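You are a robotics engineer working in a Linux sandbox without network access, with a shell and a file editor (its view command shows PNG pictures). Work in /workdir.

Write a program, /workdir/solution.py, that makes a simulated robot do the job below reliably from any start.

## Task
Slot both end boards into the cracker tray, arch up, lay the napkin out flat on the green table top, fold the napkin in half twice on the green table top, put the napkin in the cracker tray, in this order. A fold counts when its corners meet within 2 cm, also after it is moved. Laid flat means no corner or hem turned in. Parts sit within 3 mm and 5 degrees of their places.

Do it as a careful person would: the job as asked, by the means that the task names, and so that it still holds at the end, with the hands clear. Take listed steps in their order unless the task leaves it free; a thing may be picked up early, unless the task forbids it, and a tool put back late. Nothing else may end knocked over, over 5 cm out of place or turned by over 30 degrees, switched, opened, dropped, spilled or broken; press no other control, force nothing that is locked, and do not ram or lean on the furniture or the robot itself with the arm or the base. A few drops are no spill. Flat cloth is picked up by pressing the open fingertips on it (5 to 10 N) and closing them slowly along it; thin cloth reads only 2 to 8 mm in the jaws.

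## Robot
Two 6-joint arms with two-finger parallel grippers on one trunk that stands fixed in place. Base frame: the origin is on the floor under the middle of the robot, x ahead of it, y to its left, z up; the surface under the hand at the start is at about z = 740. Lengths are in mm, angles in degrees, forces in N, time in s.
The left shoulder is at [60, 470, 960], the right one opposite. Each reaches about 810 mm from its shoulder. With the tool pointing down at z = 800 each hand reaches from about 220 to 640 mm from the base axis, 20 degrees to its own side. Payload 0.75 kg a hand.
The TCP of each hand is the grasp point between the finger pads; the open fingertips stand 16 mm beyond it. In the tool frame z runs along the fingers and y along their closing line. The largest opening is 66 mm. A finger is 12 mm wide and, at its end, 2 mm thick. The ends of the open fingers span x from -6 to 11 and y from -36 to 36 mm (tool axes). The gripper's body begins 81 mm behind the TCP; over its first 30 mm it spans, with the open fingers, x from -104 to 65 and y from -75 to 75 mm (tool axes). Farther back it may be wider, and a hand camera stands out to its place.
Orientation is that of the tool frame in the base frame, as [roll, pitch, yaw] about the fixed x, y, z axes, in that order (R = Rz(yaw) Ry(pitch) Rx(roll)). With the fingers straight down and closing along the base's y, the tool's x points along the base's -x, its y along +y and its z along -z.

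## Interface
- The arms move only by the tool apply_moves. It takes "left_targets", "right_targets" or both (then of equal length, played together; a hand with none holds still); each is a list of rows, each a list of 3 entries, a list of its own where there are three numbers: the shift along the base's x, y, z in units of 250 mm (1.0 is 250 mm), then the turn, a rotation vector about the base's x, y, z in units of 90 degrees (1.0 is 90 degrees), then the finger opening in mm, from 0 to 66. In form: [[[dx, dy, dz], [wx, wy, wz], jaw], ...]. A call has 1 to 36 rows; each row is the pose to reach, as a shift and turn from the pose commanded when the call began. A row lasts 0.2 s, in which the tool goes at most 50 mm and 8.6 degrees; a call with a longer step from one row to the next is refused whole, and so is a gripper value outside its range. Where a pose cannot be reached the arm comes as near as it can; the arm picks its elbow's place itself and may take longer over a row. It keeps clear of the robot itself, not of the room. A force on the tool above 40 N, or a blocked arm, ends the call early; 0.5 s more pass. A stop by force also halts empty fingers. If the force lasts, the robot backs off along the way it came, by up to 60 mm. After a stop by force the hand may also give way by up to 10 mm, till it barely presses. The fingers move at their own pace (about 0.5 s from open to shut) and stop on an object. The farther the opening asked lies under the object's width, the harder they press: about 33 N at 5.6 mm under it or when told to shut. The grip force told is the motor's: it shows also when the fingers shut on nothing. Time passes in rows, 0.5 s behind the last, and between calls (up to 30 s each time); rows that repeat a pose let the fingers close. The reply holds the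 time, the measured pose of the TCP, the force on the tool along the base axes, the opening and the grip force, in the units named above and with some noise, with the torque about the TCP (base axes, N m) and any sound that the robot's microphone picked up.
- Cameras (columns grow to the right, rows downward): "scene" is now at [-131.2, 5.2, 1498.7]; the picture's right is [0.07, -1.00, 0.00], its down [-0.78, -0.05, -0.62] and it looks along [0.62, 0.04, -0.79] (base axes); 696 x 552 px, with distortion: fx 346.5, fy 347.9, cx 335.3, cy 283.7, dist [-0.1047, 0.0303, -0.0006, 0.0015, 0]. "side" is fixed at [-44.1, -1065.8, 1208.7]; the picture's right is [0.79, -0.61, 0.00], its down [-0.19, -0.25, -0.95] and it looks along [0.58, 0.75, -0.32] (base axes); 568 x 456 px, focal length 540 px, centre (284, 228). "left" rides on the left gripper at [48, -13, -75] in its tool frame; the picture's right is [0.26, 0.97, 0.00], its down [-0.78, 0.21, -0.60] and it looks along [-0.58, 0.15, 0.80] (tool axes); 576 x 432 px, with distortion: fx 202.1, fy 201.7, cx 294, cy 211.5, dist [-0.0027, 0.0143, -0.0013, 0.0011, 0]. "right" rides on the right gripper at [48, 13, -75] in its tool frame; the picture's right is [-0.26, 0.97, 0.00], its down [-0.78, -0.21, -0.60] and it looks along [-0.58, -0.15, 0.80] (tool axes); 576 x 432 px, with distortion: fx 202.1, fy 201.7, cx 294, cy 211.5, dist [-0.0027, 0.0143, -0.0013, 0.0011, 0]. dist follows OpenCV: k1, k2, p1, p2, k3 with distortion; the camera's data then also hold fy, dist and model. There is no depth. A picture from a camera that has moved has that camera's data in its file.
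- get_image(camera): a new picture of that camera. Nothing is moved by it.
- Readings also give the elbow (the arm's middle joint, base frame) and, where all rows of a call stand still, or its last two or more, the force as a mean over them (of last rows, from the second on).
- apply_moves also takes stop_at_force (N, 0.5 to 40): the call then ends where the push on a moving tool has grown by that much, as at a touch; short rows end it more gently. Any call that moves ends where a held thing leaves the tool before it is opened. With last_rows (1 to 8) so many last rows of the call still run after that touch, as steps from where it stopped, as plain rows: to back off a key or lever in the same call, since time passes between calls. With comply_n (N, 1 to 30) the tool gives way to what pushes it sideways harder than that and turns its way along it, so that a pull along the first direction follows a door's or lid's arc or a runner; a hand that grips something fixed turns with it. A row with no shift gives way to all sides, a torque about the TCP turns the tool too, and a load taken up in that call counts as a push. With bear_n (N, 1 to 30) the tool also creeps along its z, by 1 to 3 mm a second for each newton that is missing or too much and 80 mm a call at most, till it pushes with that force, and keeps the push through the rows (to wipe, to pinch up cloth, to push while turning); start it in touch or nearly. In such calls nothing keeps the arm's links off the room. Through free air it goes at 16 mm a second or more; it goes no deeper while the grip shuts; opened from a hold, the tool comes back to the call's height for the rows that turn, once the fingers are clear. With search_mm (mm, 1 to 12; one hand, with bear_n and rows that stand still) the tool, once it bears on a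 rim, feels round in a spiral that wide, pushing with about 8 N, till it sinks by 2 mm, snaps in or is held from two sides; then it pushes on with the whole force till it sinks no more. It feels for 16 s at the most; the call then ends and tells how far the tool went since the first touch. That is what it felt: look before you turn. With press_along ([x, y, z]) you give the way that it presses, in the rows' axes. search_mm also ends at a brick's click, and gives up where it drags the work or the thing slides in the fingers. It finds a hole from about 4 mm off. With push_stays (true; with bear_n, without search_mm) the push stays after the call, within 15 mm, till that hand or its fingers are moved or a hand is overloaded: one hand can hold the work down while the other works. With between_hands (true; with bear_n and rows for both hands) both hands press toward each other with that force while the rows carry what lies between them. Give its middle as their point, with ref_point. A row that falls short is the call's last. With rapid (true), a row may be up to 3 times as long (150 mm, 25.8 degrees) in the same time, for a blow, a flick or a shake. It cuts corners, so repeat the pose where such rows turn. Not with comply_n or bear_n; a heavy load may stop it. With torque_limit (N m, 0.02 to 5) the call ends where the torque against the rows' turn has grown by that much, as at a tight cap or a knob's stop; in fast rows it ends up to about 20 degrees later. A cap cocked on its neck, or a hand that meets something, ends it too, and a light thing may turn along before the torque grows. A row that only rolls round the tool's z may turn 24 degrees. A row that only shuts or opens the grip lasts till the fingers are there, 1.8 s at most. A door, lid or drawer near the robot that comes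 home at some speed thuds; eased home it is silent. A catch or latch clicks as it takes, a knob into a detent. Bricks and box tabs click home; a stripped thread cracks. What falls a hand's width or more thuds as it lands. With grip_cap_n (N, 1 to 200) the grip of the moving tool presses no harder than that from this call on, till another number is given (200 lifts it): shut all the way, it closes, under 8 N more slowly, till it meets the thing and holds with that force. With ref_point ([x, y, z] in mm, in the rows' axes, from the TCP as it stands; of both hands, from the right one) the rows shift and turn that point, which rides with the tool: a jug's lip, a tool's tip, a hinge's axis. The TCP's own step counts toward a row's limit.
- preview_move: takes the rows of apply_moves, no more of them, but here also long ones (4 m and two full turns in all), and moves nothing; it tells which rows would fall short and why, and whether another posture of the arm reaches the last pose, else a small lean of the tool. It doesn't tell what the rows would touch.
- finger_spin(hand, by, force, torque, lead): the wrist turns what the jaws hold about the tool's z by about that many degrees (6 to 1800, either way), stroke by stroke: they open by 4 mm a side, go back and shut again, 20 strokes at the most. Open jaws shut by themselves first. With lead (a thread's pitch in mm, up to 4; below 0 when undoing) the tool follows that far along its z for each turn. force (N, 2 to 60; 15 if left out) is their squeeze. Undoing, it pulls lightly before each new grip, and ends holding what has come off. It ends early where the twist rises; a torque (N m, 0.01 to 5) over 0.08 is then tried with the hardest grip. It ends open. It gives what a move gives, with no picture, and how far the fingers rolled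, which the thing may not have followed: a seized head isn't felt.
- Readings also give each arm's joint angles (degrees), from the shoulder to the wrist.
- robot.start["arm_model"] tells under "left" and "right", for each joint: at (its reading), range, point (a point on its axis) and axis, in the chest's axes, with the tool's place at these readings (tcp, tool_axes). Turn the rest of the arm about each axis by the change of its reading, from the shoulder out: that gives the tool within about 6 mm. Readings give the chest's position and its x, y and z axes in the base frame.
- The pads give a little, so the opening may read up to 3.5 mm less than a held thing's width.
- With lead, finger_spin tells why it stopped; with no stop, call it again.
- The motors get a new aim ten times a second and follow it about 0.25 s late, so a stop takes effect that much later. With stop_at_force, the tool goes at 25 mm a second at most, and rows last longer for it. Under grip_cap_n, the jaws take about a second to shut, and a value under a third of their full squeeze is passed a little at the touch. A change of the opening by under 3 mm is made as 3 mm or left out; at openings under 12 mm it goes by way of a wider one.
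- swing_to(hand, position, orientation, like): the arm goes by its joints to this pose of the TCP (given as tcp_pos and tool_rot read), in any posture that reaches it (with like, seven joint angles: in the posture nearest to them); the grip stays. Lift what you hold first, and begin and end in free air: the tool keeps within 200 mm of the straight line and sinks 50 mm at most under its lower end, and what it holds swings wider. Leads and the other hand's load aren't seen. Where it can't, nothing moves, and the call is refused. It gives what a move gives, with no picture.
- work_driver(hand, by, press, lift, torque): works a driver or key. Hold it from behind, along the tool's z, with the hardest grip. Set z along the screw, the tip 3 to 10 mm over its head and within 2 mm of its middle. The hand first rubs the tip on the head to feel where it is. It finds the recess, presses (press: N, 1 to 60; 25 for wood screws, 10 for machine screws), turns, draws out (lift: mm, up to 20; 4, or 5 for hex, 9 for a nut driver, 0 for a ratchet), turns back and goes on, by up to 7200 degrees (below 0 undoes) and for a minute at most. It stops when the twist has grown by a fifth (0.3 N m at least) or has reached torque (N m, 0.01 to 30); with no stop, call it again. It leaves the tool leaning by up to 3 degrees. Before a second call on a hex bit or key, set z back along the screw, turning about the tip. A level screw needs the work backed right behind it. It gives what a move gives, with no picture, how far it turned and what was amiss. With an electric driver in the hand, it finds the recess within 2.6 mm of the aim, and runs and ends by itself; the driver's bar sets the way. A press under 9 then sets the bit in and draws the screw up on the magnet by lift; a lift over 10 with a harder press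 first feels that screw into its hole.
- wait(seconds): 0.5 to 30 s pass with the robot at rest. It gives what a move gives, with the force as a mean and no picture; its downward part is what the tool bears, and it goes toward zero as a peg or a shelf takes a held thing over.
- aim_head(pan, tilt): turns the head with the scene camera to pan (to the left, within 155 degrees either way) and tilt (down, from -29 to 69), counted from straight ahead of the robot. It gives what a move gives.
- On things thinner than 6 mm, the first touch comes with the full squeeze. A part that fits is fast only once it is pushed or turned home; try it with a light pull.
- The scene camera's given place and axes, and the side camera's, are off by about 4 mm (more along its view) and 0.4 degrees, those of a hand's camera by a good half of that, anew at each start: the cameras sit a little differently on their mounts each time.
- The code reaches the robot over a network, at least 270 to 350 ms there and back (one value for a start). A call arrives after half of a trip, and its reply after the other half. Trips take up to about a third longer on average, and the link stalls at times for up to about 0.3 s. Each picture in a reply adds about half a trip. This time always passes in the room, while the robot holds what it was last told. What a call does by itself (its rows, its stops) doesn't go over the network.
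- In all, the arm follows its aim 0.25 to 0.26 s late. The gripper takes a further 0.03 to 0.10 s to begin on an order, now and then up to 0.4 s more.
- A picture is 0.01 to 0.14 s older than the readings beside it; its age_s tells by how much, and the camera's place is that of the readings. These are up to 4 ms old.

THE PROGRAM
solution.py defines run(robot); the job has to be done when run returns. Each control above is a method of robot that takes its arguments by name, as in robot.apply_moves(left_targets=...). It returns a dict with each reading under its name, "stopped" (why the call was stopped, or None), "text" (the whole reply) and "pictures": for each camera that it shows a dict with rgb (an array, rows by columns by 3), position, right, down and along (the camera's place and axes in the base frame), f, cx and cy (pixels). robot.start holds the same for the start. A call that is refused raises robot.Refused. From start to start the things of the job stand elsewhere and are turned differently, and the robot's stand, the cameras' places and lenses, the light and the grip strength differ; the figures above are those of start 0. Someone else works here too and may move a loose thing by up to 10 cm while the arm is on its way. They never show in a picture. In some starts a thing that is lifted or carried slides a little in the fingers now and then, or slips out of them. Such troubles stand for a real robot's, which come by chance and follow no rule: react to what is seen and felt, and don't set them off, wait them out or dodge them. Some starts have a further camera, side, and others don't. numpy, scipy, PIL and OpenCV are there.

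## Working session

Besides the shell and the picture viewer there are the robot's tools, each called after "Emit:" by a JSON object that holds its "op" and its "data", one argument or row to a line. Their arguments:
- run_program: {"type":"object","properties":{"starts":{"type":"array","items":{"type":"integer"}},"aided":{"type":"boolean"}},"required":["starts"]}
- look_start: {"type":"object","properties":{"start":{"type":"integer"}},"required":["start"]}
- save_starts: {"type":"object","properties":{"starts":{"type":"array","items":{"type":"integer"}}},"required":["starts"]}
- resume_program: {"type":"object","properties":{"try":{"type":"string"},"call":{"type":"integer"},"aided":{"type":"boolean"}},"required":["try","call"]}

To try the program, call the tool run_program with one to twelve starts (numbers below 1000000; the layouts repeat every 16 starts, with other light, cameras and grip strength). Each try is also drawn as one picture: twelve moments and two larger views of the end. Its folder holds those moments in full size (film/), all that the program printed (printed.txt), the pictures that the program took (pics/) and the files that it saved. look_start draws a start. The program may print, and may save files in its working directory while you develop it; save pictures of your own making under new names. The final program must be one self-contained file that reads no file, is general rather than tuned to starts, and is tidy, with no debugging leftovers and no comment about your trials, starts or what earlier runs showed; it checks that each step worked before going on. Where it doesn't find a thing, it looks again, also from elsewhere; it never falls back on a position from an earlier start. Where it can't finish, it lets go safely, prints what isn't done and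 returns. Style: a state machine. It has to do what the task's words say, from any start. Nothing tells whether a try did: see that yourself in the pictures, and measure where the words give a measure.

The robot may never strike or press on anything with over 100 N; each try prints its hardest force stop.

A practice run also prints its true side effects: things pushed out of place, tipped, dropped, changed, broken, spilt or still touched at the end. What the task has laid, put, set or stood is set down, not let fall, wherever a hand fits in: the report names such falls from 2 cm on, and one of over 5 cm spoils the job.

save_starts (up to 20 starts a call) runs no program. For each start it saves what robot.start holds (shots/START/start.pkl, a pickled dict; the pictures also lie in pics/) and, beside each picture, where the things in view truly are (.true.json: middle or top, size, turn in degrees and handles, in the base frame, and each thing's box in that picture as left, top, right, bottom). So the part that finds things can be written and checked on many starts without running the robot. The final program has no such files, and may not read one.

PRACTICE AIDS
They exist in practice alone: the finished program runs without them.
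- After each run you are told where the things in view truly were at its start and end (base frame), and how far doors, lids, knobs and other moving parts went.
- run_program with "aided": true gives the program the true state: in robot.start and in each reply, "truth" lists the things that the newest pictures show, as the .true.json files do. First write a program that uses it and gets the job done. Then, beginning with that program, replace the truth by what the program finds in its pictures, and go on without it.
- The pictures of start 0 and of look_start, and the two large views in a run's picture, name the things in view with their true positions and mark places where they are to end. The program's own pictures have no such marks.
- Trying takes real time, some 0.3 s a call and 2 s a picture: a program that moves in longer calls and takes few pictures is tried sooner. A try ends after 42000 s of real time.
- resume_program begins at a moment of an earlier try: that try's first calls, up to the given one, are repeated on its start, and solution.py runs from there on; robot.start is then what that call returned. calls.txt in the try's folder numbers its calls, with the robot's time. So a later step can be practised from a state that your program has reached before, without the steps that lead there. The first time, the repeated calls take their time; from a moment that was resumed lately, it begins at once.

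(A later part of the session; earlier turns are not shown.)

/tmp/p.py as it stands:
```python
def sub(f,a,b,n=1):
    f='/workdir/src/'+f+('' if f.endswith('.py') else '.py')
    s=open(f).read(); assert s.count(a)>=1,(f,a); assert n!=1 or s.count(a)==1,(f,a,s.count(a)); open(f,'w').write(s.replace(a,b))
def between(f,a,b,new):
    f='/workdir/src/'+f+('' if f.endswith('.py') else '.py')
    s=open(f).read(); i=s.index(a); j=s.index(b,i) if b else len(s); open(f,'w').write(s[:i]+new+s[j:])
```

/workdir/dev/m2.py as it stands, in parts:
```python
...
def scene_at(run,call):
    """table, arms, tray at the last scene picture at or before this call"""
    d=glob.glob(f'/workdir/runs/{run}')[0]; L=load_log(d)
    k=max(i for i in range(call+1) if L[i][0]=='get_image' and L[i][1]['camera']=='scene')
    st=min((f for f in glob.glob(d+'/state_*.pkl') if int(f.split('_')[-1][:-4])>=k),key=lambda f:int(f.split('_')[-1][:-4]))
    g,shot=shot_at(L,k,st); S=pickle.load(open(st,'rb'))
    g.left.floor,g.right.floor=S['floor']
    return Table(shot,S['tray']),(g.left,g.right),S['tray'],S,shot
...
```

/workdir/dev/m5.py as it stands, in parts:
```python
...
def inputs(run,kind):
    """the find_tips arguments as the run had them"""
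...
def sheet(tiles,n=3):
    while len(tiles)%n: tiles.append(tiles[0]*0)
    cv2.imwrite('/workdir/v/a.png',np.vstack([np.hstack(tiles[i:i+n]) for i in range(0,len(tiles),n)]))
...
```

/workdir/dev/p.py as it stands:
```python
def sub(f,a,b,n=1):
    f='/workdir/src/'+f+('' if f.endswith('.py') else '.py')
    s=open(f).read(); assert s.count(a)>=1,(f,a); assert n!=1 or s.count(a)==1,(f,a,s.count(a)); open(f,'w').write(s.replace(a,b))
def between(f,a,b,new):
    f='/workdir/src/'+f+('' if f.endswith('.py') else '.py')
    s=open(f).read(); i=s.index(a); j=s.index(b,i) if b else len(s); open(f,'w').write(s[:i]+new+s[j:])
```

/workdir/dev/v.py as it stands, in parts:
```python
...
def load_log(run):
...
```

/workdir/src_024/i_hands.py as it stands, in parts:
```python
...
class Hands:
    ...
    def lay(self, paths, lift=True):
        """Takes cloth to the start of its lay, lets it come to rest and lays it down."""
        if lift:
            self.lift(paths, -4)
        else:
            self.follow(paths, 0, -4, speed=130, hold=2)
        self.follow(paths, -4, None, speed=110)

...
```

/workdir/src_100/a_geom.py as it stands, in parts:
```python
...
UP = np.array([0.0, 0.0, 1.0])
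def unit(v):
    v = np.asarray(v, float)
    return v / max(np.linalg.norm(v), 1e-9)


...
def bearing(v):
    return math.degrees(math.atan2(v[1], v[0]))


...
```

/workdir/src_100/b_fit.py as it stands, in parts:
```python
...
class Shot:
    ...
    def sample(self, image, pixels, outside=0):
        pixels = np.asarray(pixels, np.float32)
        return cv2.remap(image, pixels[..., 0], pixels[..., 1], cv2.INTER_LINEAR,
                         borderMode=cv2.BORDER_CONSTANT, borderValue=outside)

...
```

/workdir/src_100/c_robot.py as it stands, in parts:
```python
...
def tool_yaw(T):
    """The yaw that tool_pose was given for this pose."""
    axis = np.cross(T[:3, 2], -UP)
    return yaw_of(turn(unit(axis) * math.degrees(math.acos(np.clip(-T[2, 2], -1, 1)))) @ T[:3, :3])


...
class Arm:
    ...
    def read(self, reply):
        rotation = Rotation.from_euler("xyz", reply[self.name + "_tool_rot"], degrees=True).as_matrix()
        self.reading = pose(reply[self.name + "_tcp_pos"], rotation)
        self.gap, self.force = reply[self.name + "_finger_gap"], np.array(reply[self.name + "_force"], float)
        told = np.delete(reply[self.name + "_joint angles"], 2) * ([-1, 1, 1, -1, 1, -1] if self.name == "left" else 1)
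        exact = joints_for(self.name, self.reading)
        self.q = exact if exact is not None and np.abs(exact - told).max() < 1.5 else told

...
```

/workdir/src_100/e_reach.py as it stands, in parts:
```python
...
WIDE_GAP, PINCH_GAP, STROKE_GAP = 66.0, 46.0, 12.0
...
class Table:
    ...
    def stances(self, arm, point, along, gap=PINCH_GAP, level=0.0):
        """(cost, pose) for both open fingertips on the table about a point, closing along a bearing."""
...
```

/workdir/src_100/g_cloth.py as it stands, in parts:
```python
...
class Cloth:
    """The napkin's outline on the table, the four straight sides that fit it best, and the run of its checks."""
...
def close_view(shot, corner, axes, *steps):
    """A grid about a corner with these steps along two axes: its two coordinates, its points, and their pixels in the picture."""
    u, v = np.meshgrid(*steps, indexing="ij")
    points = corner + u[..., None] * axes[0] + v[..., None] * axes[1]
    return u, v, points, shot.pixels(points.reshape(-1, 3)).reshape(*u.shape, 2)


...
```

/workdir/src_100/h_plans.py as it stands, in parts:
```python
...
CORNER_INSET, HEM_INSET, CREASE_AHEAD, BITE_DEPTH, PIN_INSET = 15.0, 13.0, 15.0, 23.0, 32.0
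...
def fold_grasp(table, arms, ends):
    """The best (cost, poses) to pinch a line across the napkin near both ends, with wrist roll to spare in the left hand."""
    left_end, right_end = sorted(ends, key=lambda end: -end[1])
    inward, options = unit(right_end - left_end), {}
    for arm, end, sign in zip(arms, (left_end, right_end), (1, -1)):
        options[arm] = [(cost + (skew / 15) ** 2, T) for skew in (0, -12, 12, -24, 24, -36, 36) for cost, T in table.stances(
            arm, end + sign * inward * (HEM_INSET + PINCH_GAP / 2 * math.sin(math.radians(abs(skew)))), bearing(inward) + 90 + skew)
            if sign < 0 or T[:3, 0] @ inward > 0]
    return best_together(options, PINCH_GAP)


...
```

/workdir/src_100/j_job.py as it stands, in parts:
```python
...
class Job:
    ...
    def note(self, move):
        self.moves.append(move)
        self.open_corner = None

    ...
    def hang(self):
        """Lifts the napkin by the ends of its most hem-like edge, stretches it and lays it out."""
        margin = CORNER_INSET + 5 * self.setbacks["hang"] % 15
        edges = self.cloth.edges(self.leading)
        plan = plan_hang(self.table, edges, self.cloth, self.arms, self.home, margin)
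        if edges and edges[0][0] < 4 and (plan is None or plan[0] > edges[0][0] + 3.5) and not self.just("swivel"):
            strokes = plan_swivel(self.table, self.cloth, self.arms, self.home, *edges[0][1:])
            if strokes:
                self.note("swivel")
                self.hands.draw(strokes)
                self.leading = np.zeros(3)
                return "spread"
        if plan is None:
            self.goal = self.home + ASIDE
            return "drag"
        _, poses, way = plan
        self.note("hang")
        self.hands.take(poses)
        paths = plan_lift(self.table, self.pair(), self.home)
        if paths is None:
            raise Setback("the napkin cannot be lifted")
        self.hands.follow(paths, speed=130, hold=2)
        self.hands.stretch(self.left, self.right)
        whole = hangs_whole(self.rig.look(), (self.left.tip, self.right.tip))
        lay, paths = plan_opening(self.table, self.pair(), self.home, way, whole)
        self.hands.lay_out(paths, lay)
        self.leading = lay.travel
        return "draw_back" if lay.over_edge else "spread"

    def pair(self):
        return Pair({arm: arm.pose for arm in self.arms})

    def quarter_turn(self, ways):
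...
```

```bash
cd /workdir/dev; for r in 100_start1253 100_start1269 098_start1013 099_start1125 100_start1260 096_start124; do echo "## $r"; awk '/===== fold/{p=1;next} /===== /{p=0} p' ../runs/$r/dev.txt | grep -E 'pinch|follow|released' | cut -c1-260 | sed -E 's/F \[[^]]*\] //g; s/ open [0-9.]+//'; done
```

```text
## 100_start1253
[134 t304 r787] pinch l tip [460. 213. 742.] gap 2.1 fl 0.9 r tip [458. -89. 742.] gap 2.1 fl 1.4 (609,-117,1) (614,232,2) (323,249,1) (304,-96,1) top 25 d [291 306 346 349 451 464]
[135 t305 r796] follow l tip [462. 214. 759.] gap 2.1 fl 0.9 r tip [461. -87. 760.] gap 2.1 fl 1.4 (609,-116,1) (614,232,2) (320,248,1) (308,-97,1) top 35 d [294 302 345 348 449 465]
[136 t309 r817] follow l tip [522. 266. 909.] gap 2.1 fl 0.9 r tip [524. -51. 906.] gap 2.1 fl 1.4 (535,-66,12) (530,280,12) (528,276,16) (534,-58,12) top 185 d [  6   8 334 338 342 346]
[137 t313 r841] follow l tip [302. 264. 745.] gap 2.1 fl 0.9 r tip [300. -45. 747.] gap 2.1 fl 1.4 (456,-65,2) (458,283,3) (449,290,2) (454,-58,1) top 23 d [  7  11 341 348 348 355]
[139 t316 r864] released (456,-64,2) (457,283,3) (449,290,2) (454,-57,1) top 19 d [  7  11 340 347 347 354]
[142 t336 r998] follow l tip [310. -41. 760.] gap 2.1 fl 0.9 (456,-64,2) (446,-60,3) (449,-10,4) (454,-57,1) top 35 d [ 7  9 11 47 50 54]
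[144 t340 r1018] released (456,-64,2) (446,-60,3) (448,-10,4) (454,-57,1) top 20 d [ 7  9 11 47 50 55]
[311 t797 r2795] pinch l tip [450. 202. 742.] gap 6.5 fl 0.9 r tip [ 445. -101.  742.] gap 7.8 fl 1.6 (294,-117,1) (305,227,13) (598,230,5) (597,-119,1) top 20 d [293 303 344 349 453 461]
[312 t799 r2805] follow l tip [455. 202. 763.] gap 2.1 fl 0.9 r tip [449. -97. 765.] gap 2.1 fl 1.6 (300,-115,1) (311,228,13) (591,234,6) (598,-113,1) top 40 d [280 298 343 347 446 454]
[313 t803 r2828] follow l tip [524. 267. 908.] gap 2.1 fl 0.9 r tip [524. -49. 907.] gap 2.1 fl 1.6 (538,-57,12) (517,283,16) (544,294,34) (546,-48,15) top 187 d [ 12  34 332 341 343 352]
[314 t807 r2850] follow l tip [300. 267. 745.] gap 2.1 fl 0.9 r tip [302. -46. 746.] gap 2.1 fl 1.6 (451,-57,1) (450,288,1) (435,299,13) (456,-47,1) top 21 d [ 11  22 335 345 347 357]
[316 t810 r2877] released (451,-56,1) (449,288,1) (432,300,13) (455,-46,1) top 20 d [ 11  24 334 344 347 357]
[319 t831 r3032] follow l tip [315. -45. 764.] gap 2.1 fl 0.9 (451,-55,1) (468,-37,9) (438,-13,4) (456,-45,1) top 41 d [11 16 26 37 39 44]
[321 t835 r3056] released (451,-55,1) (467,-38,9) (438,-13,4) (456,-45,1) top 31 d [11 15 25 37 39 44]
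## 100_start1269
[134 t304 r757] pinch l tip [463. 209. 741.] gap 2.0 fl -0.1 r tip [464. -90. 741.] gap 8.7 fl 0.9 (611,-117,1) (614,231,1) (311,243,1) (306,-103,1) top 22 d [303 305 346 348 454 469]
[135 t305 r769] follow l tip [469. 206. 764.] gap 2.0 fl -0.1 r tip [463. -91. 756.] gap 2.0 fl 0.9 (612,-116,1) (615,231,1) (319,244,1) (309,-102,1) top 40 d [296 303 346 347 452 464]
[136 t309 r790] follow l tip [524. 268. 907.] gap 2.0 fl -0.1 r tip [525. -45. 910.] gap 2.0 fl 0.9 (515,-55,12) (524,285,10) (525,287,12) (516,-54,15) top 185 d [  3   3 339 340 341 342]
[137 t312 r812] follow l tip [301. 264. 745.] gap 2.0 fl -0.1 r tip [301. -45. 747.] gap 2.0 fl 0.9 (457,-61,1) (457,285,1) (453,289,1) (452,-58,1) top 23 d [  6   6 343 346 347 350]
[139 t316 r829] released (458,-61,1) (456,285,1) (452,289,1) (453,-57,1) top 21 d [  6   6 342 346 346 350]
[142 t336 r953] follow l tip [313. -44. 761.] gap 2.0 fl -0.1 (458,-60,1) (453,-54,3) (459,-10,3) (453,-57,1) top 37 d [ 4  6  8 44 47 50]
[144 t340 r973] released (458,-60,1) (453,-54,3) (459,-12,3) (453,-57,1) top 22 d [ 4  6  8 42 45 48]
## 098_start1013
[149 t355 r502] pinch l tip [451. 204. 741.] gap 5.4 fl 0.3 r tip [449. -96. 742.] gap 4.3 fl 1.3 (604,-121,1) (603,228,1) (299,234,1) (298,-111,1) top 22 d [304 306 345 349 456 468]
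[150 t357 r507] follow l tip [454. 203. 761.] gap 1.9 fl 0.3 r tip [451. -95. 760.] gap 1.9 fl 1.3 (604,-121,1) (604,227,1) (306,236,1) (298,-109,1) top 38 d [298 306 345 348 454 465]
[151 t361 r517] follow l tip [523. 265. 905.] gap 1.9 fl 0.3 r tip [520. -46. 903.] gap 1.9 fl 1.3 (538,-60,7) (520,287,10) (521,288,13) (533,-52,6) top 183 d [  3   9 339 340 347 348]
[152 t365 r527] follow l tip [300. 266. 745.] gap 1.9 fl 0.3 r tip [301. -44. 753.] gap 1.9 fl 1.3 (457,-60,1) (458,288,1) (450,290,1) (451,-55,1) top 29 d [  8   8 343 345 348 350]
[154 t368 r539] released (457,-60,1) (457,288,1) (450,290,1) (451,-55,1) top 21 d [  7   8 343 345 348 350]
[157 t388 r599] follow l tip [311. -43. 760.] gap 1.9 fl 0.3 (457,-59,2) (446,-64,4) (461,-34,4) (451,-55,1) top 38 d [ 7 11 12 23 25 34]
[159 t392 r608] released (457,-59,2) (446,-64,4) (461,-34,5) (451,-55,1) top 22 d [ 7 11 12 24 25 34]
[321 t847 r1450] pinch l tip [448. 198. 741.] gap 2.4 fl 0.2 r tip [446. -99. 742.] gap 2.4 fl 1.3 (600,-126,1) (601,222,1) (301,230,1) (295,-114,1) top 19 d [300 305 344 348 454 465]
[322 t848 r1454] follow l tip [450. 197. 761.] gap 2.2 fl 0.2 r tip [448. -97. 761.] gap 2.2 fl 1.3 (599,-126,1) (601,222,1) (304,229,1) (296,-113,1) top 37 d [297 303 342 348 453 462]
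[323 t852 r1467] follow l tip [534. 267. 907.] gap 2.2 fl 0.2 r tip [534. -45. 907.] gap 2.2 fl 1.3 (547,-60,12) (531,283,12) (532,286,16) (544,-49,22) top 184 d [  5  15 332 335 343 346]
[324 t856 r1479] follow l tip [311. 264. 745.] gap 2.2 fl 0.2 r tip [310. -44. 748.] gap 2.2 fl 1.3 (466,-63,1) (467,284,1) (462,286,1) (462,-58,1) top 24 d [  5   6 342 344 347 349]
[326 t859 r1489] released (466,-62,1) (466,284,1) (462,286,1) (462,-58,1) top 21 d [  4   6 342 344 346 348]
[329 t879 r1556] follow l tip [320. -40. 759.] gap 2.2 fl 0.2 (466,-62,2) (459,-54,3) (469,-49,4) (462,-58,1) top 35 d [ 5  6 11 11 12 13]
[331 t884 r1568] released (466,-62,2) (459,-54,3) (469,-49,3) (462,-58,1) top 19 d [ 5  6 11 11 12 13]
[551 t1477 r2683] pinch l tip [453. 199. 741.] gap 2.4 fl 0.2 r tip [ 451. -100.  742.] gap 5.1 fl 1.4 (601,-127,1) (601,220,1) (304,231,1) (298,-116,1) top 18 d [297 303 347 347 452 465]
[552 t1479 r2689] follow l tip [455. 199. 760.] gap 2.4 fl 0.2 r tip [455. -99. 762.] gap 1.9 fl 1.4 (603,-126,1) (601,220,1) (307,229,1) (305,-118,1) top 37 d [294 298 346 347 449 462]
[553 t1483 r2703] follow l tip [522. 263. 908.] gap 2.4 fl 0.2 r tip [526. -48. 905.] gap 1.9 fl 1.4 (544,-61,8) (522,280,20) (521,285,14) (540,-53,20) top 186 d [  8  15 333 339 342 347]
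[554 t1487 r2716] follow l tip [300. 265. 744.] gap 2.4 fl 0.2 r tip [299. -44. 751.] gap 2.2 fl 1.4 (455,-62,1) (455,283,1) (454,284,1) (443,-63,2) top 26 d [  1  12 345 346 346 347]
[556 t1490 r2732] released (455,-62,1) (454,283,1) (453,284,1) (444,-63,2) top 20 d [  1  11 345 346 346 347]
[559 t1510 r2812] follow l tip [309. -41. 759.] gap 2.4 fl 0.2 (455,-62,1) (447,-60,6) (462,-44,2) (444,-63,1) top 35 d [ 7 10 11 19 22 26]
[561 t1514 r2819] released (455,-61,1) (447,-60,6) (462,-44,2) (444,-63,1) top 23 d [ 7  9 11 18 22 26]
## 099_start1125
[141 t330 r413] pinch l tip [453. 213. 741.] gap 7.0 fl 0.2 r tip [458. -81. 742.] gap 3.0 fl 1.6 (610,-109,1) (604,239,2) (302,242,1) (308,-105,1) top 17 d [302 302 347 348 454 467]
[142 t332 r419] follow l tip [456. 213. 759.] gap 1.9 fl 0.2 r tip [463. -74. 770.] gap 1.9 fl 1.6 (610,-110,1) (605,239,2) (304,242,1) (321,-105,1) top 45 d [289 301 347 349 446 466]
[143 t336 r429] follow l tip [532. 267. 906.] gap 1.9 fl 0.2 r tip [534. -44. 912.] gap 1.9 fl 1.6 (543,-65,20) (528,280,10) (526,286,16) (536,-59,18) top 186 d [  9   9 339 345 345 351]
[144 t339 r441] follow l tip [311. 263. 745.] gap 1.9 fl 0.2 r tip [312. -42. 744.] gap 1.9 fl 1.6 (467,-64,2) (467,283,3) (460,290,1) (465,-57,1) top 19 d [  7  10 340 347 347 354]
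[146 t342 r456] released (467,-63,1) (466,283,3) (459,290,1) (465,-57,1) top 19 d [  6  10 340 346 347 353]
[149 t362 r525] follow l tip [322. -41. 759.] gap 1.9 fl 0.2 (467,-63,2) (458,-61,3) (472,-52,2) (465,-57,1) top 35 d [ 6  8  9  9 12 17]
[151 t366 r536] released (467,-62,2) (458,-61,3) (472,-52,2) (465,-57,1) top 31 d [ 5  8  9  9 11 17]
## 100_start1260
[147 t342 r878] pinch l tip [446. 200. 742.] gap 2.2 fl 1.4 r tip [ 448. -102.  742.] gap 2.0 fl 1.3 (600,-124,1) (596,225,1) (293,226,1) (294,-120,1) top 18 d [303 306 346 349 459 466]
[148 t343 r889] follow l tip [448. 199. 760.] gap 2.2 fl 1.4 r tip [ 451. -100.  761.] gap 2.0 fl 1.3 (600,-124,1) (597,225,1) (294,226,1) (298,-120,1) top 37 d [302 303 346 349 457 465]
[149 t347 r910] follow l tip [524. 268. 909.] gap 2.2 fl 1.4 r tip [526. -45. 910.] gap 2.0 fl 1.3 (539,-62,15) (528,285,11) (527,284,14) (523,-58,15) top 187 d [  3  16 342 343 346 347]
[150 t351 r938] follow l tip [300. 266. 745.] gap 2.2 fl 1.4 r tip [299. -49. 746.] gap 2.0 fl 1.3 (454,-64,2) (454,283,1) (448,285,1) (452,-60,1) top 22 d [  5   6 343 345 347 349]
[152 t354 r966] released (454,-64,2) (454,283,1) (447,285,1) (452,-61,1) top 20 d [  4   7 344 346 347 349]
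[155 t375 r1111] follow l tip [309. -45. 762.] gap 2.2 fl 1.4 (453,-64,2) (443,-59,3) (453,-53,3) (452,-60,1) top 37 d [ 4  7  9 11 11 12]
[157 t378 r1126] released (453,-64,2) (443,-59,3) (454,-52,4) (452,-60,1) top 19 d [ 4  9  9 11 12 13]
## 096_start124
[146 t346 r420] pinch l tip [448. 198. 742.] gap 2.2 fl 0.5 r tip [ 447. -102.  742.] gap 1.9 fl 1.7 (599,-123,1) (598,226,1) (295,228,2) (293,-119,1) top 24 d [303 306 347 349 460 464]
[147 t347 r424] follow l tip [450. 199. 758.] gap 2.2 fl 0.5 r tip [ 449. -100.  762.] gap 1.9 fl 1.7 (598,-122,1) (599,226,1) (295,227,2) (297,-119,1) top 37 d [301 304 346 348 459 462]
[148 t351 r434] follow l tip [533. 265. 908.] gap 2.2 fl 0.5 r tip [531. -46. 905.] gap 1.9 fl 1.7 (537,-58,13) (537,286,11) (536,282,14) (510,-57,17) top 185 d [  5  27 340 340 344 344]
[149 t354 r446] follow l tip [311. 268. 745.] gap 2.2 fl 0.5 r tip [312. -46. 752.] gap 1.9 fl 1.7 (467,-57,1) (465,289,3) (459,289,1) (460,-58,1) top 27 d [  6   7 346 346 347 347]
[151 t358 r458] released (466,-56,1) (465,290,3) (458,289,1) (460,-57,1) top 20 d [  6   7 345 346 346 347]
[154 t378 r524] follow l tip [324. -46. 762.] gap 2.2 fl 0.5 (465,-55,1) (461,-63,1) (472,-51,5) (459,-56,1) top 40 d [ 6  7  9  9 14 17]
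[156 t381 r532] released (466,-55,1) (461,-64,1) (471,-52,5) (459,-56,1) top 23 d [ 7  7  8 10 13 16]
```

```bash
cd /workdir/dev; grep -E '===== (hang|turn|shove|drag|smooth|spread)|VIEW|cloth \[\[|SETBACK|stroke' ../runs/100_start1249/dev.txt | awk '/===== spread/{s=1;next} /=====/{print; s=0; next} s||/stroke|SETB/' | tail -42 | cut -c1-200; grep -E 'SETBACK|seated|go err' ../runs/100_start1249/dev.txt | head -30 | cut -c1-200
```

```text
[168 t326 r816] VIEW (417,270,1) (419,156,1) (389,-37,1) (558,173,1) top 38 open 0.49 d [114 140 171 195 270 308] stowed False near 298.0
[168 t326 r816]    cloth [[337, -48], [504, -62], [572, 258], [325, 279]] len [168. 327. 248. 327.] blunt [ 6. 54. 79. 10.] rag [62. 66. 56. 10.] area 0.48 skew 1 flaws 17.8
[168 t326 r816] ===== hang
[186 t375 r1111] VIEW (386,336,9) (524,130,1) (344,-74,5) (601,130,1) top 31 open 0.52 d [ 77 248 272 298 328 412] stowed False near 298.0
[186 t375 r1111]    cloth [[371, -75], [609, 134], [388, 345], [242, 222]] len [317. 305. 191. 323.] blunt [  3.   7.   3. 113.] rag [  5.  27. 125.  72.] area 0.51 skew 43 flaws 15.5
[186 t375 r1111] ===== hang
[204 t431 r1352] VIEW (637,257,1) (592,-53,14) (405,-38,12) (411,283,1) top 22 open 0.72 d [188 227 314 321 375 382] stowed False near 298.0
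[204 t431 r1352]    cloth [[348, -47], [608, -47], [643, 261], [368, 293]] len [260. 310. 276. 341.] blunt [18.  2.  5.  2.] rag [22. 10.  4. 11.] area 0.73 skew 10 flaws 8.6
[204 t431 r1352] ===== drag
[204 t431 r1352] stroke l [466. 264.] yaw 153 lean 0 by [-29. 257.]
[212 t449 r1393] VIEW (621,508,1) (581,173,1) (396,203,6) (381,532,2) top 22 open 0.77 d [187 241 329 337 379 411] stowed False near 298.0
[212 t449 r1393]    cloth [[346, 196], [588, 173], [624, 514], [338, 542]] len [244. 343. 288. 347.] blunt [17.  6.  7.  8.] rag [21. 15.  4. 12.] area 0.78 skew -23 flaws 10.2
[212 t449 r1393] ===== drag
[212 t449 r1393] stroke l [463. 198.] yaw 129 lean 18 by [ -14. -204.]
[220 t469 r1429] VIEW (616,309,1) (572,-28,1) (387,7,5) (378,335,2) top 22 open 0.78 d [188 239 328 340 379 412] stowed False near 298.0
[220 t469 r1429]    cloth [[335, -2], [580, -28], [622, 314], [333, 346]] len [247. 344. 290. 349.] blunt [17.  6.  6.  7.] rag [19.  5.  4. 12.] area 0.79 skew -21 flaws 9.9
[220 t469 r1429] ===== hang
[237 t517 r1693] stroke l [458. 348.] yaw 124 lean 18 askew by [164. -30.] r [368.  30.] yaw -132 lean 18 askew by [107. -46.]
[246 t539 r1740] VIEW (629,305,1) (619,-22,1) (283,-28,-12) (293,307,1) top 9 open 0.95 d [327 335 336 336 463 480] stowed False near 300.0
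[246 t539 r1740]    cloth [[278, -35], [620, -36], [631, 306], [299, 309]] len [342. 342. 332. 344.] blunt [10. 15.  1.  1.] rag [12.  8.  5.  4.] area 0.99 skew 20 flaws 2.1
[246 t539 r1741] ===== turn
[246 t539 r1749] ===== hang
[261 t595 r1985] stroke l [538. 319.] yaw -157 lean 18 askew by [ 86. -21.] r [392.  14.] yaw -92 lean 18 askew by [ 84. -32.]
[270 t616 r2025] VIEW (629,315,1) (624,-20,1) (283,-25,-4) (288,314,2) top 8 open 0.99 d [335 339 341 341 474 485] stowed False near 300.0
[270 t616 r2025]    cloth [[280, -25], [630, -28], [633, 319], [290, 318]] len [350. 346. 342. 343.] blunt [ 5. 11.  4.  2.] rag [7. 9. 2. 3.] area 1.02 skew 8 flaws 1.6
[270 t616 r2026] ===== hang
[285 t664 r2231] stroke l [538. 334.] yaw 124 lean 18 askew by [ 87. -21.] r [414.  13.] yaw -132 lean 18 askew by [ 61. -28.]
[294 t685 r2271] VIEW (626,322,1) (622,-17,1) (283,-17,-10) (285,321,0) top 7 open 0.99 d [338 339 339 341 477 482] stowed False near 300.0
[294 t685 r2271]    cloth [[278, -19], [629, -22], [629, 324], [285, 325]] len [350. 345. 344. 344.] blunt [6. 8. 3. 4.] rag [5. 6. 3. 3.] area 1.03 skew 3 flaws 1.2
[294 t685 r2273] ===== hang
[312 t747 r2558] stroke l [458. 350.] yaw -158 lean 18 askew by [162. -62.] r [336.  45.] yaw -78 lean 9 askew by [ 96. -67.]
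[321 t769 r2605] VIEW (624,295,7) (294,290,2) (281,-44,-5) (606,-39,1) top 12 open 0.93 d [325 330 334 335 453 482] stowed False near 300.0
[321 t769 r2605]    cloth [[281, -46], [611, -54], [631, 300], [295, 286]] len [330. 355. 336. 332.] blunt [ 4. 19.  2.  1.] rag [22.  7.  5. 10.] area 0.97 skew 27 flaws 2.8
[321 t769 r2606] ===== turn
[321 t769 r2615] ===== hang
[336 t825 r2819] stroke l [557. 309.] yaw -155 lean 18 askew by [67.  6.] r [406.  39.] yaw -132 lean 36 askew by [ 90. -33.]
[345 t847 r2862] VIEW (622,323,8) (287,301,2) (304,-42,1) (597,-15,1) top 21 open 0.92 d [294 336 339 343 443 484] stowed False near 300.0
[345 t847 r2862]    cloth [[299, -42], [629, 4], [628, 325], [287, 303]] len [334. 320. 343. 345.] blunt [11. 21.  3.  4.] rag [20. 13.  4.  7.] area 0.95 skew 39 flaws 3.0
[345 t847 r2863] ===== hang
[360 t894 r3072] stroke l [531. 347.] yaw -157 lean 18 askew by [ 89. -37.] r [370.  22.] yaw -90 lean 9 askew by [ 65. -45.]
[369 t915 r3115] VIEW (628,314,1) (289,306,4) (286,-31,-1) (620,-28,1) top 6 open 0.97 d [334 337 339 342 470 486] stowed False near 300.0
[369 t915 r3115]    cloth [[285, -35], [625, -24], [631, 317], [292, 310]] len [341. 341. 339. 345.] blunt [7. 2. 6. 3.] rag [4. 5. 4. 4.] area 1.01 skew 22 flaws 1.3
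[28 t54 r65] go err [ 2.7 -0.7 -1.1] [ 0.1 -0.2 -0.2] F [11.5  1.7 -1.1] gap 9.1
[38 t75 r99] go err [-1.1  0.7  0.6] [-0.  0. -0.] F [-4.1 -5.2 -0.1] gap 9.1
[41 t80 r105] go err [3.5 3.4 9.1] [ 0.7 -0.8 -0. ] F [-1.2 -2.  13. ] gap 9.1
[42 t82 r108] go err [2.5 2.3 2.7] [ 0.4 -0.6  0.3] F [3.  1.  7.8] gap 9.1
[44 t86 r113] SETBACK in seat the board did not go into its slot
[44 t86 r113] SETBACK in seat_board the board did not go into its slot
[52 t94 r127] go err [-1.9  1.3  0.8] [ 0.1  0.1 -0.2] F [-4.6 -5.9  0. ] gap 9.1
[55 t99 r133] go err [3.2 0.2 1.8] [ 0.4 -0.1  0.2] F [ 4.3  5.4 -2.4] gap 9.1
[56 t101 r136] go err [ 0.4 -0.1  0.9] [-0.1 -0.3  0. ] F [ 0.4 -1.1  6.6] gap 9.1
[58 t104 r141] SETBACK in seat the board did not go into its slot
[58 t104 r141] SETBACK in seat_board the board did not go into its slot
[66 t112 r154] go err [-0.5  0.2 -0. ] [ 0.1  0.2 -0.1] F [-4.1 -5.8 -1.2] gap 9.1
[67 t115 r158] go err [-0.1  0.4 -0.2] [ 0.2 -0.3  0.1] F [ 5.2  5.1 -2.5] gap 9.1
[68 t117 r161] go err [-1.2 -0.8 -1. ] [-0.3 -0.1  0.2] F [-1.9 -2.1  1.7] gap 9.1
[73 t123 r170] seated [('crack', [450.0, -189.0, 761.0], -166.0, 0), ('end b', [422.0, -75.0, 777.0], -166.0, 0), ('end b', [732.0, -290.0, 775.0], -124.0, 0)]
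[92 t162 r215] go err [ 0.6 -1.2 -0.7] [-0.2  0.1 -0.3] F [12.   3.6 -3.3] gap 9.1
[95 t168 r222] go err [0.4 1.2 4.8] [-0.  -0.3  0.6] F [-11.3  -4.2   3.1] gap 9.1
[96 t170 r225] go err [0.6 1.2 7.5] [ 0.2 -0.2  0.2] F [ 6.6  2.6 15.8] gap 9.1
[98 t174 r230] SETBACK in seat the board did not go into its slot
[98 t174 r230] SETBACK in seat_board the board did not go into its slot
[106 t181 r244] go err [-0.4 -1.5 -1.3] [-0.2 -0.  -0.3] F [13.4  5.6 -2.6] gap 9.1
[109 t186 r250] go err [1.  1.5 4.7] [ 0.3 -0.4  0.3] F [-11.1  -4.    2.9] gap 9.1
[110 t188 r252] go err [-0.1  1.1  6.7] [ 0.2 -0.   0.2] F [-8.8 -3.7 13.9] gap 9.1
[112 t192 r257] SETBACK in seat the board did not go into its slot
[112 t192 r257] SETBACK in seat_board the board did not go into its slot
[120 t206 r282] go err [ 0.   0.7 -0.6] [-0.1  0.   0. ] F [-3.4 -2.3  0.4] gap 9.1
[121 t209 r286] go err [ 0.2 -0.3  0.3] [-0.1 -0.3  0. ] F [1.7 0.5 2.9] gap 9.1
[122 t211 r288] go err [-1.4 -0.3 -0.6] [-0.1  0.3  0.2] F [-2.  -1.3  2.1] gap 9.1
[127 t217 r298] seated [('crack', [451.0, -189.0, 761.0], -166.0, 0), ('end b', [423.0, -76.0, 777.0], -166.0, 0), ('end b', [480.0, -302.0, 777.0], -166.0, 0)]
[166 t320 r809] SETBACK in take the fingers did not get hold of the napkin
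```

```bash
cd /workdir/dev; cat > n8.py <<'EOF'
from m2 import *
for run in ('100_start1281','100_start1345','099_start1137','098_start1009','100_start1265','098_start1025','100_start1329','099_start1121'):
    T=open('/workdir/runs/'+run+'/dev.txt').read().split('\n')
    k=[int(x[1:].split()[0]) for x in T if '===== fold' in x][0]
    table,arms,tray,S,shot=scene_at(run,k); c=Cloth(table); left,right=arms
    m=(c.corners+np.roll(c.corners,-1,axis=0))/2
    le,re_=sorted(m[[0,2]],key=lambda e:-e[1]); inward=unit(re_-le)
    print(run,re_.round(),'tray',tray[:2,3].round())
    for skew in (0,-12,12,-24,24):
        p=re_-inward*(HEM_INSET+PINCH_GAP/2*math.sin(math.radians(abs(skew))))
        print('   ',skew,[(round(cost,1),round(tool_yaw(T)),round(math.degrees(math.acos(min(-T[2,2],1))))) for cost,T in table.stances(right,p,bearing(inward)+90+skew)])
EOF
python3 n8.py; grep -n "def stances" -B2 -A32 ../src/e_reach.py
```

```text
100_start1281 [467. -30. 740.] tray [ 456. -189.]
    0 []
    -12 []
    12 [(np.float64(1.7), 104, 15), (np.float64(1.9), -76, 15)]
    -24 []
    24 []
100_start1345 [456. -28. 740.] tray [ 453. -189.]
    0 []
    -12 []
    12 [(np.float64(1.7), 102, 10), (np.float64(1.4), 102, 15), (np.float64(1.3), 102, 20), (np.float64(1.4), -78, 20), (np.float64(1.5), -78, 15), (np.float64(1.9), -78, 10)]
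    -24 []
    24 []
099_start1137 [461. -29. 740.] tray [ 454. -191.]
    0 []
    -12 []
    12 [(np.float64(1.9), 103, 10), (np.float64(1.5), 103, 15), (np.float64(1.4), 103, 20), (np.float64(1.6), -77, 20), (np.float64(1.7), -77, 15)]
    -24 []
    24 []
098_start1009 [467.  -8. 740.] tray [ 452. -188.]
    0 [(np.float64(2.1), 90, 15), (np.float64(1.7), 90, 20)]
    -12 [(np.float64(2.3), 78, 15)]
    12 [(np.float64(2.4), 102, 20), (np.float64(2.3), 102, 25)]
    -24 []
    24 []
100_start1265 [464. -11. 740.] tray [ 453. -189.]
    0 [(np.float64(1.9), 89, 15), (np.float64(1.5), 89, 20)]
    -12 [(np.float64(2.1), 77, 15)]
    12 [(np.float64(2.1), 101, 20), (np.float64(2.1), 101, 25), (np.float64(2.3), -79, 20)]
    -24 []
    24 []
098_start1025 [474. -21. 740.] tray [ 457. -188.]
    0 []
    -12 []
    12 [(np.float64(2.2), 102, 20), (np.float64(2.2), 102, 25), (np.float64(2.4), -78, 20)]
    -24 []
    24 []
100_start1329 [465. -15. 740.] tray [ 454. -189.]
    0 [(np.float64(1.7), 90, 15)]
    -12 [(np.float64(2.7), 78, 10)]
    12 [(np.float64(2.3), 102, 15), (np.float64(2.0), 102, 20), (np.float64(2.0), 102, 25), (np.float64(2.2), -78, 20)]
    -24 [(np.float64(3.3), 66, 10)]
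    24 []
099_start1121 [477. -22. 740.] tray [ 456. -189.]
    0 []
    -12 []
    12 [(np.float64(2.3), 103, 20), (np.float64(2.4), -77, 25), (np.float64(2.5), -77, 20)]
    -24 []
    24 []
145-        return slack if slack < 0 or self.admits(T, gap) else -1.0
146-
147:    def stances(self, arm, point, along, gap=PINCH_GAP, level=0.0):
148-        """(cost, pose) for both open fingertips on the table about a point, closing along a bearing."""
149-        found = []
150-        for yaw, lean in itertools.product((along + 90, along - 90), range(-45, 46, 5)):
151-            T = touch_pose(np.array([point[0], point[1], TABLE_Z + level]), yaw, lean, yaw, gap)
152-            slack = self.bears(arm, T, gap)
153-            if slack > 0:
154-                found.append(((lean / 25) ** 2 + effort(arm, T, slack), T))
155-        return found
156-
157-    def holds(self, arm, point, yaw, last, twist):
158-        """(cost, pose) for the shut fingertips at a point in the air, as upright as may be, coming from the last pose."""
159-        found, outward = [], bearing(np.asarray(point) - SHOULDER[arm.name])
160-        roll, low = arm.joints(last)[5], point[2] < TABLE_Z + 25
161-        leans = [(0, 0, 0)] + [(0, lean, outward + side) for lean in range(8, 81, 8)
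162-                               for side in (0, -35, 35, -70, 70, -120, 120, 180) if abs(side) < 60 or lean < 40]
163-        leans += [(off, lean, yaw + off + side) for lean in range(6, 49, 6) for side in (0, 180)
164-                  for off in ({0, -twist, twist, -twist / 2, twist / 2} if low else (0,))]
165-        for off, lean, toward in leans:
166-            T = tip_pose(point, yaw + off, lean, toward)
167-            slack = arm.slack(T)
168-            if slack > 4 and abs(arm.joints(T)[5] - roll) < 120 and self.admits(T, PINCH_GAP if low else STROKE_GAP):
169-                found.append((lean / 30 + abs(off) / 40 + apart(T, last)[1] / 60 + max(14 - slack, 0) / 4
170-                              + 2 * (low and askew(T)), T))
171-        return found
172-
173-    def carry(self, start, stations, twist=0.0):
174-        """Paths of poses from the start poses through stations (per arm: fingertip point and yaw), or None."""
175-        paths, last = {arm: [] for arm in start}, start
176-        for station in stations:
177-            found = best_together({arm: self.holds(arm, *station[arm], last[arm], twist) for arm in start}, 12)
178-            if found is None or any(arm.slack(blend(last[arm], T, part)) < 1
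179-                                    for arm, T in found[1].items() for part in (0.25, 0.5, 0.75)):
```

```bash
cd /workdir/dev; python3 - <<'EOF'
from p import *
sub('h_plans','''"""The best (cost, poses) to pinch a line across the napkin near both ends, with wrist roll to spare in the left hand."""''',
'''"""The best (cost, poses) to pinch a line across the napkin near both ends.

    The left hand is turned so that it has wrist roll to spare, and the right one alike if it can be.
    """''')
sub('h_plans','''        options[arm] = [(cost + (skew / 15) ** 2, T) for skew in (0, -12, 12, -24, 24, -36, 36) for cost, T in table.stances(
            arm, end + sign * inward * (HEM_INSET + PINCH_GAP / 2 * math.sin(math.radians(abs(skew)))), bearing(inward) + 90 + skew)
            if sign < 0 or T[:3, 0] @ inward > 0]
''','''        stances = [(cost + (skew / 15) ** 2, T) for skew in (0, -12, 12, -24, 24, -36, 36) for cost, T in table.stances(
            arm, end + sign * inward * (HEM_INSET + PINCH_GAP / 2 * math.sin(math.radians(abs(skew)))), bearing(inward) + 90 + skew)]
        options[arm] = [(cost + 3 * (T[:3, 0] @ inward < 0), T) for cost, T in stances if sign < 0 or T[:3, 0] @ inward > 0]
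''')
sub('j_job','''        self.leading = lay.travel
        return "draw_back" if lay.over_edge else "spread"
''','''        self.leading = lay.travel
        if not lay.over_edge:
            return "spread"
        self.note("shove")
        return "draw_back"
''')
EOF
cat > n9.py <<'EOF'
from m5 import *
tiles=[]
for run,k in (('100_start1253',144),('100_start1269',144),('100_start1253',321),('098_start1013',159)):
    d='/workdir/runs/'+run; L=load_log(d)
    j=min(i for i in range(k,len(L)) if L[i][0]=='get_image')
    table,arms,tray,S,shot=scene_at(run,j)
    c=np.array([390,30,742.]); u,v,pts,px=close_view(shot,c,(np.array([-1.,0,0]),np.array([0,-1.,0])),np.arange(-130,130,0.6),np.arange(-130,130,0.6))
    tiles.append(np.clip(shot.sample(shot.rgb.astype(np.float32),px)*1.2,0,255).astype(np.uint8)[:,:,::-1].copy())
for run,n in (('100_start1253',0),('100_start1269',0),('100_start1253',1),('098_start1013',0)):
    shot,corner,o,C,l=list(inputs(run,'gather'))[n]
    u,v,pts,px=close_view(shot,corner,(o,np.cross(UP,o)),np.arange(-110,20,0.3),np.arange(-65,65,0.3))
    im=np.clip(shot.sample(shot.rgb.astype(np.float32),px)*1.2,0,255).astype(np.uint8)[:,:,::-1].copy()
    for P in C: cv2.circle(im,(int(((P-corner)@np.cross(UP,o)+65)/.3),int(((P-corner)@o+110)/.3)),3,(255,0,0),-1)
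    tiles.append(im)
sheet(tiles,4)
EOF
python3 n9.py
```

```text
(no output)
```

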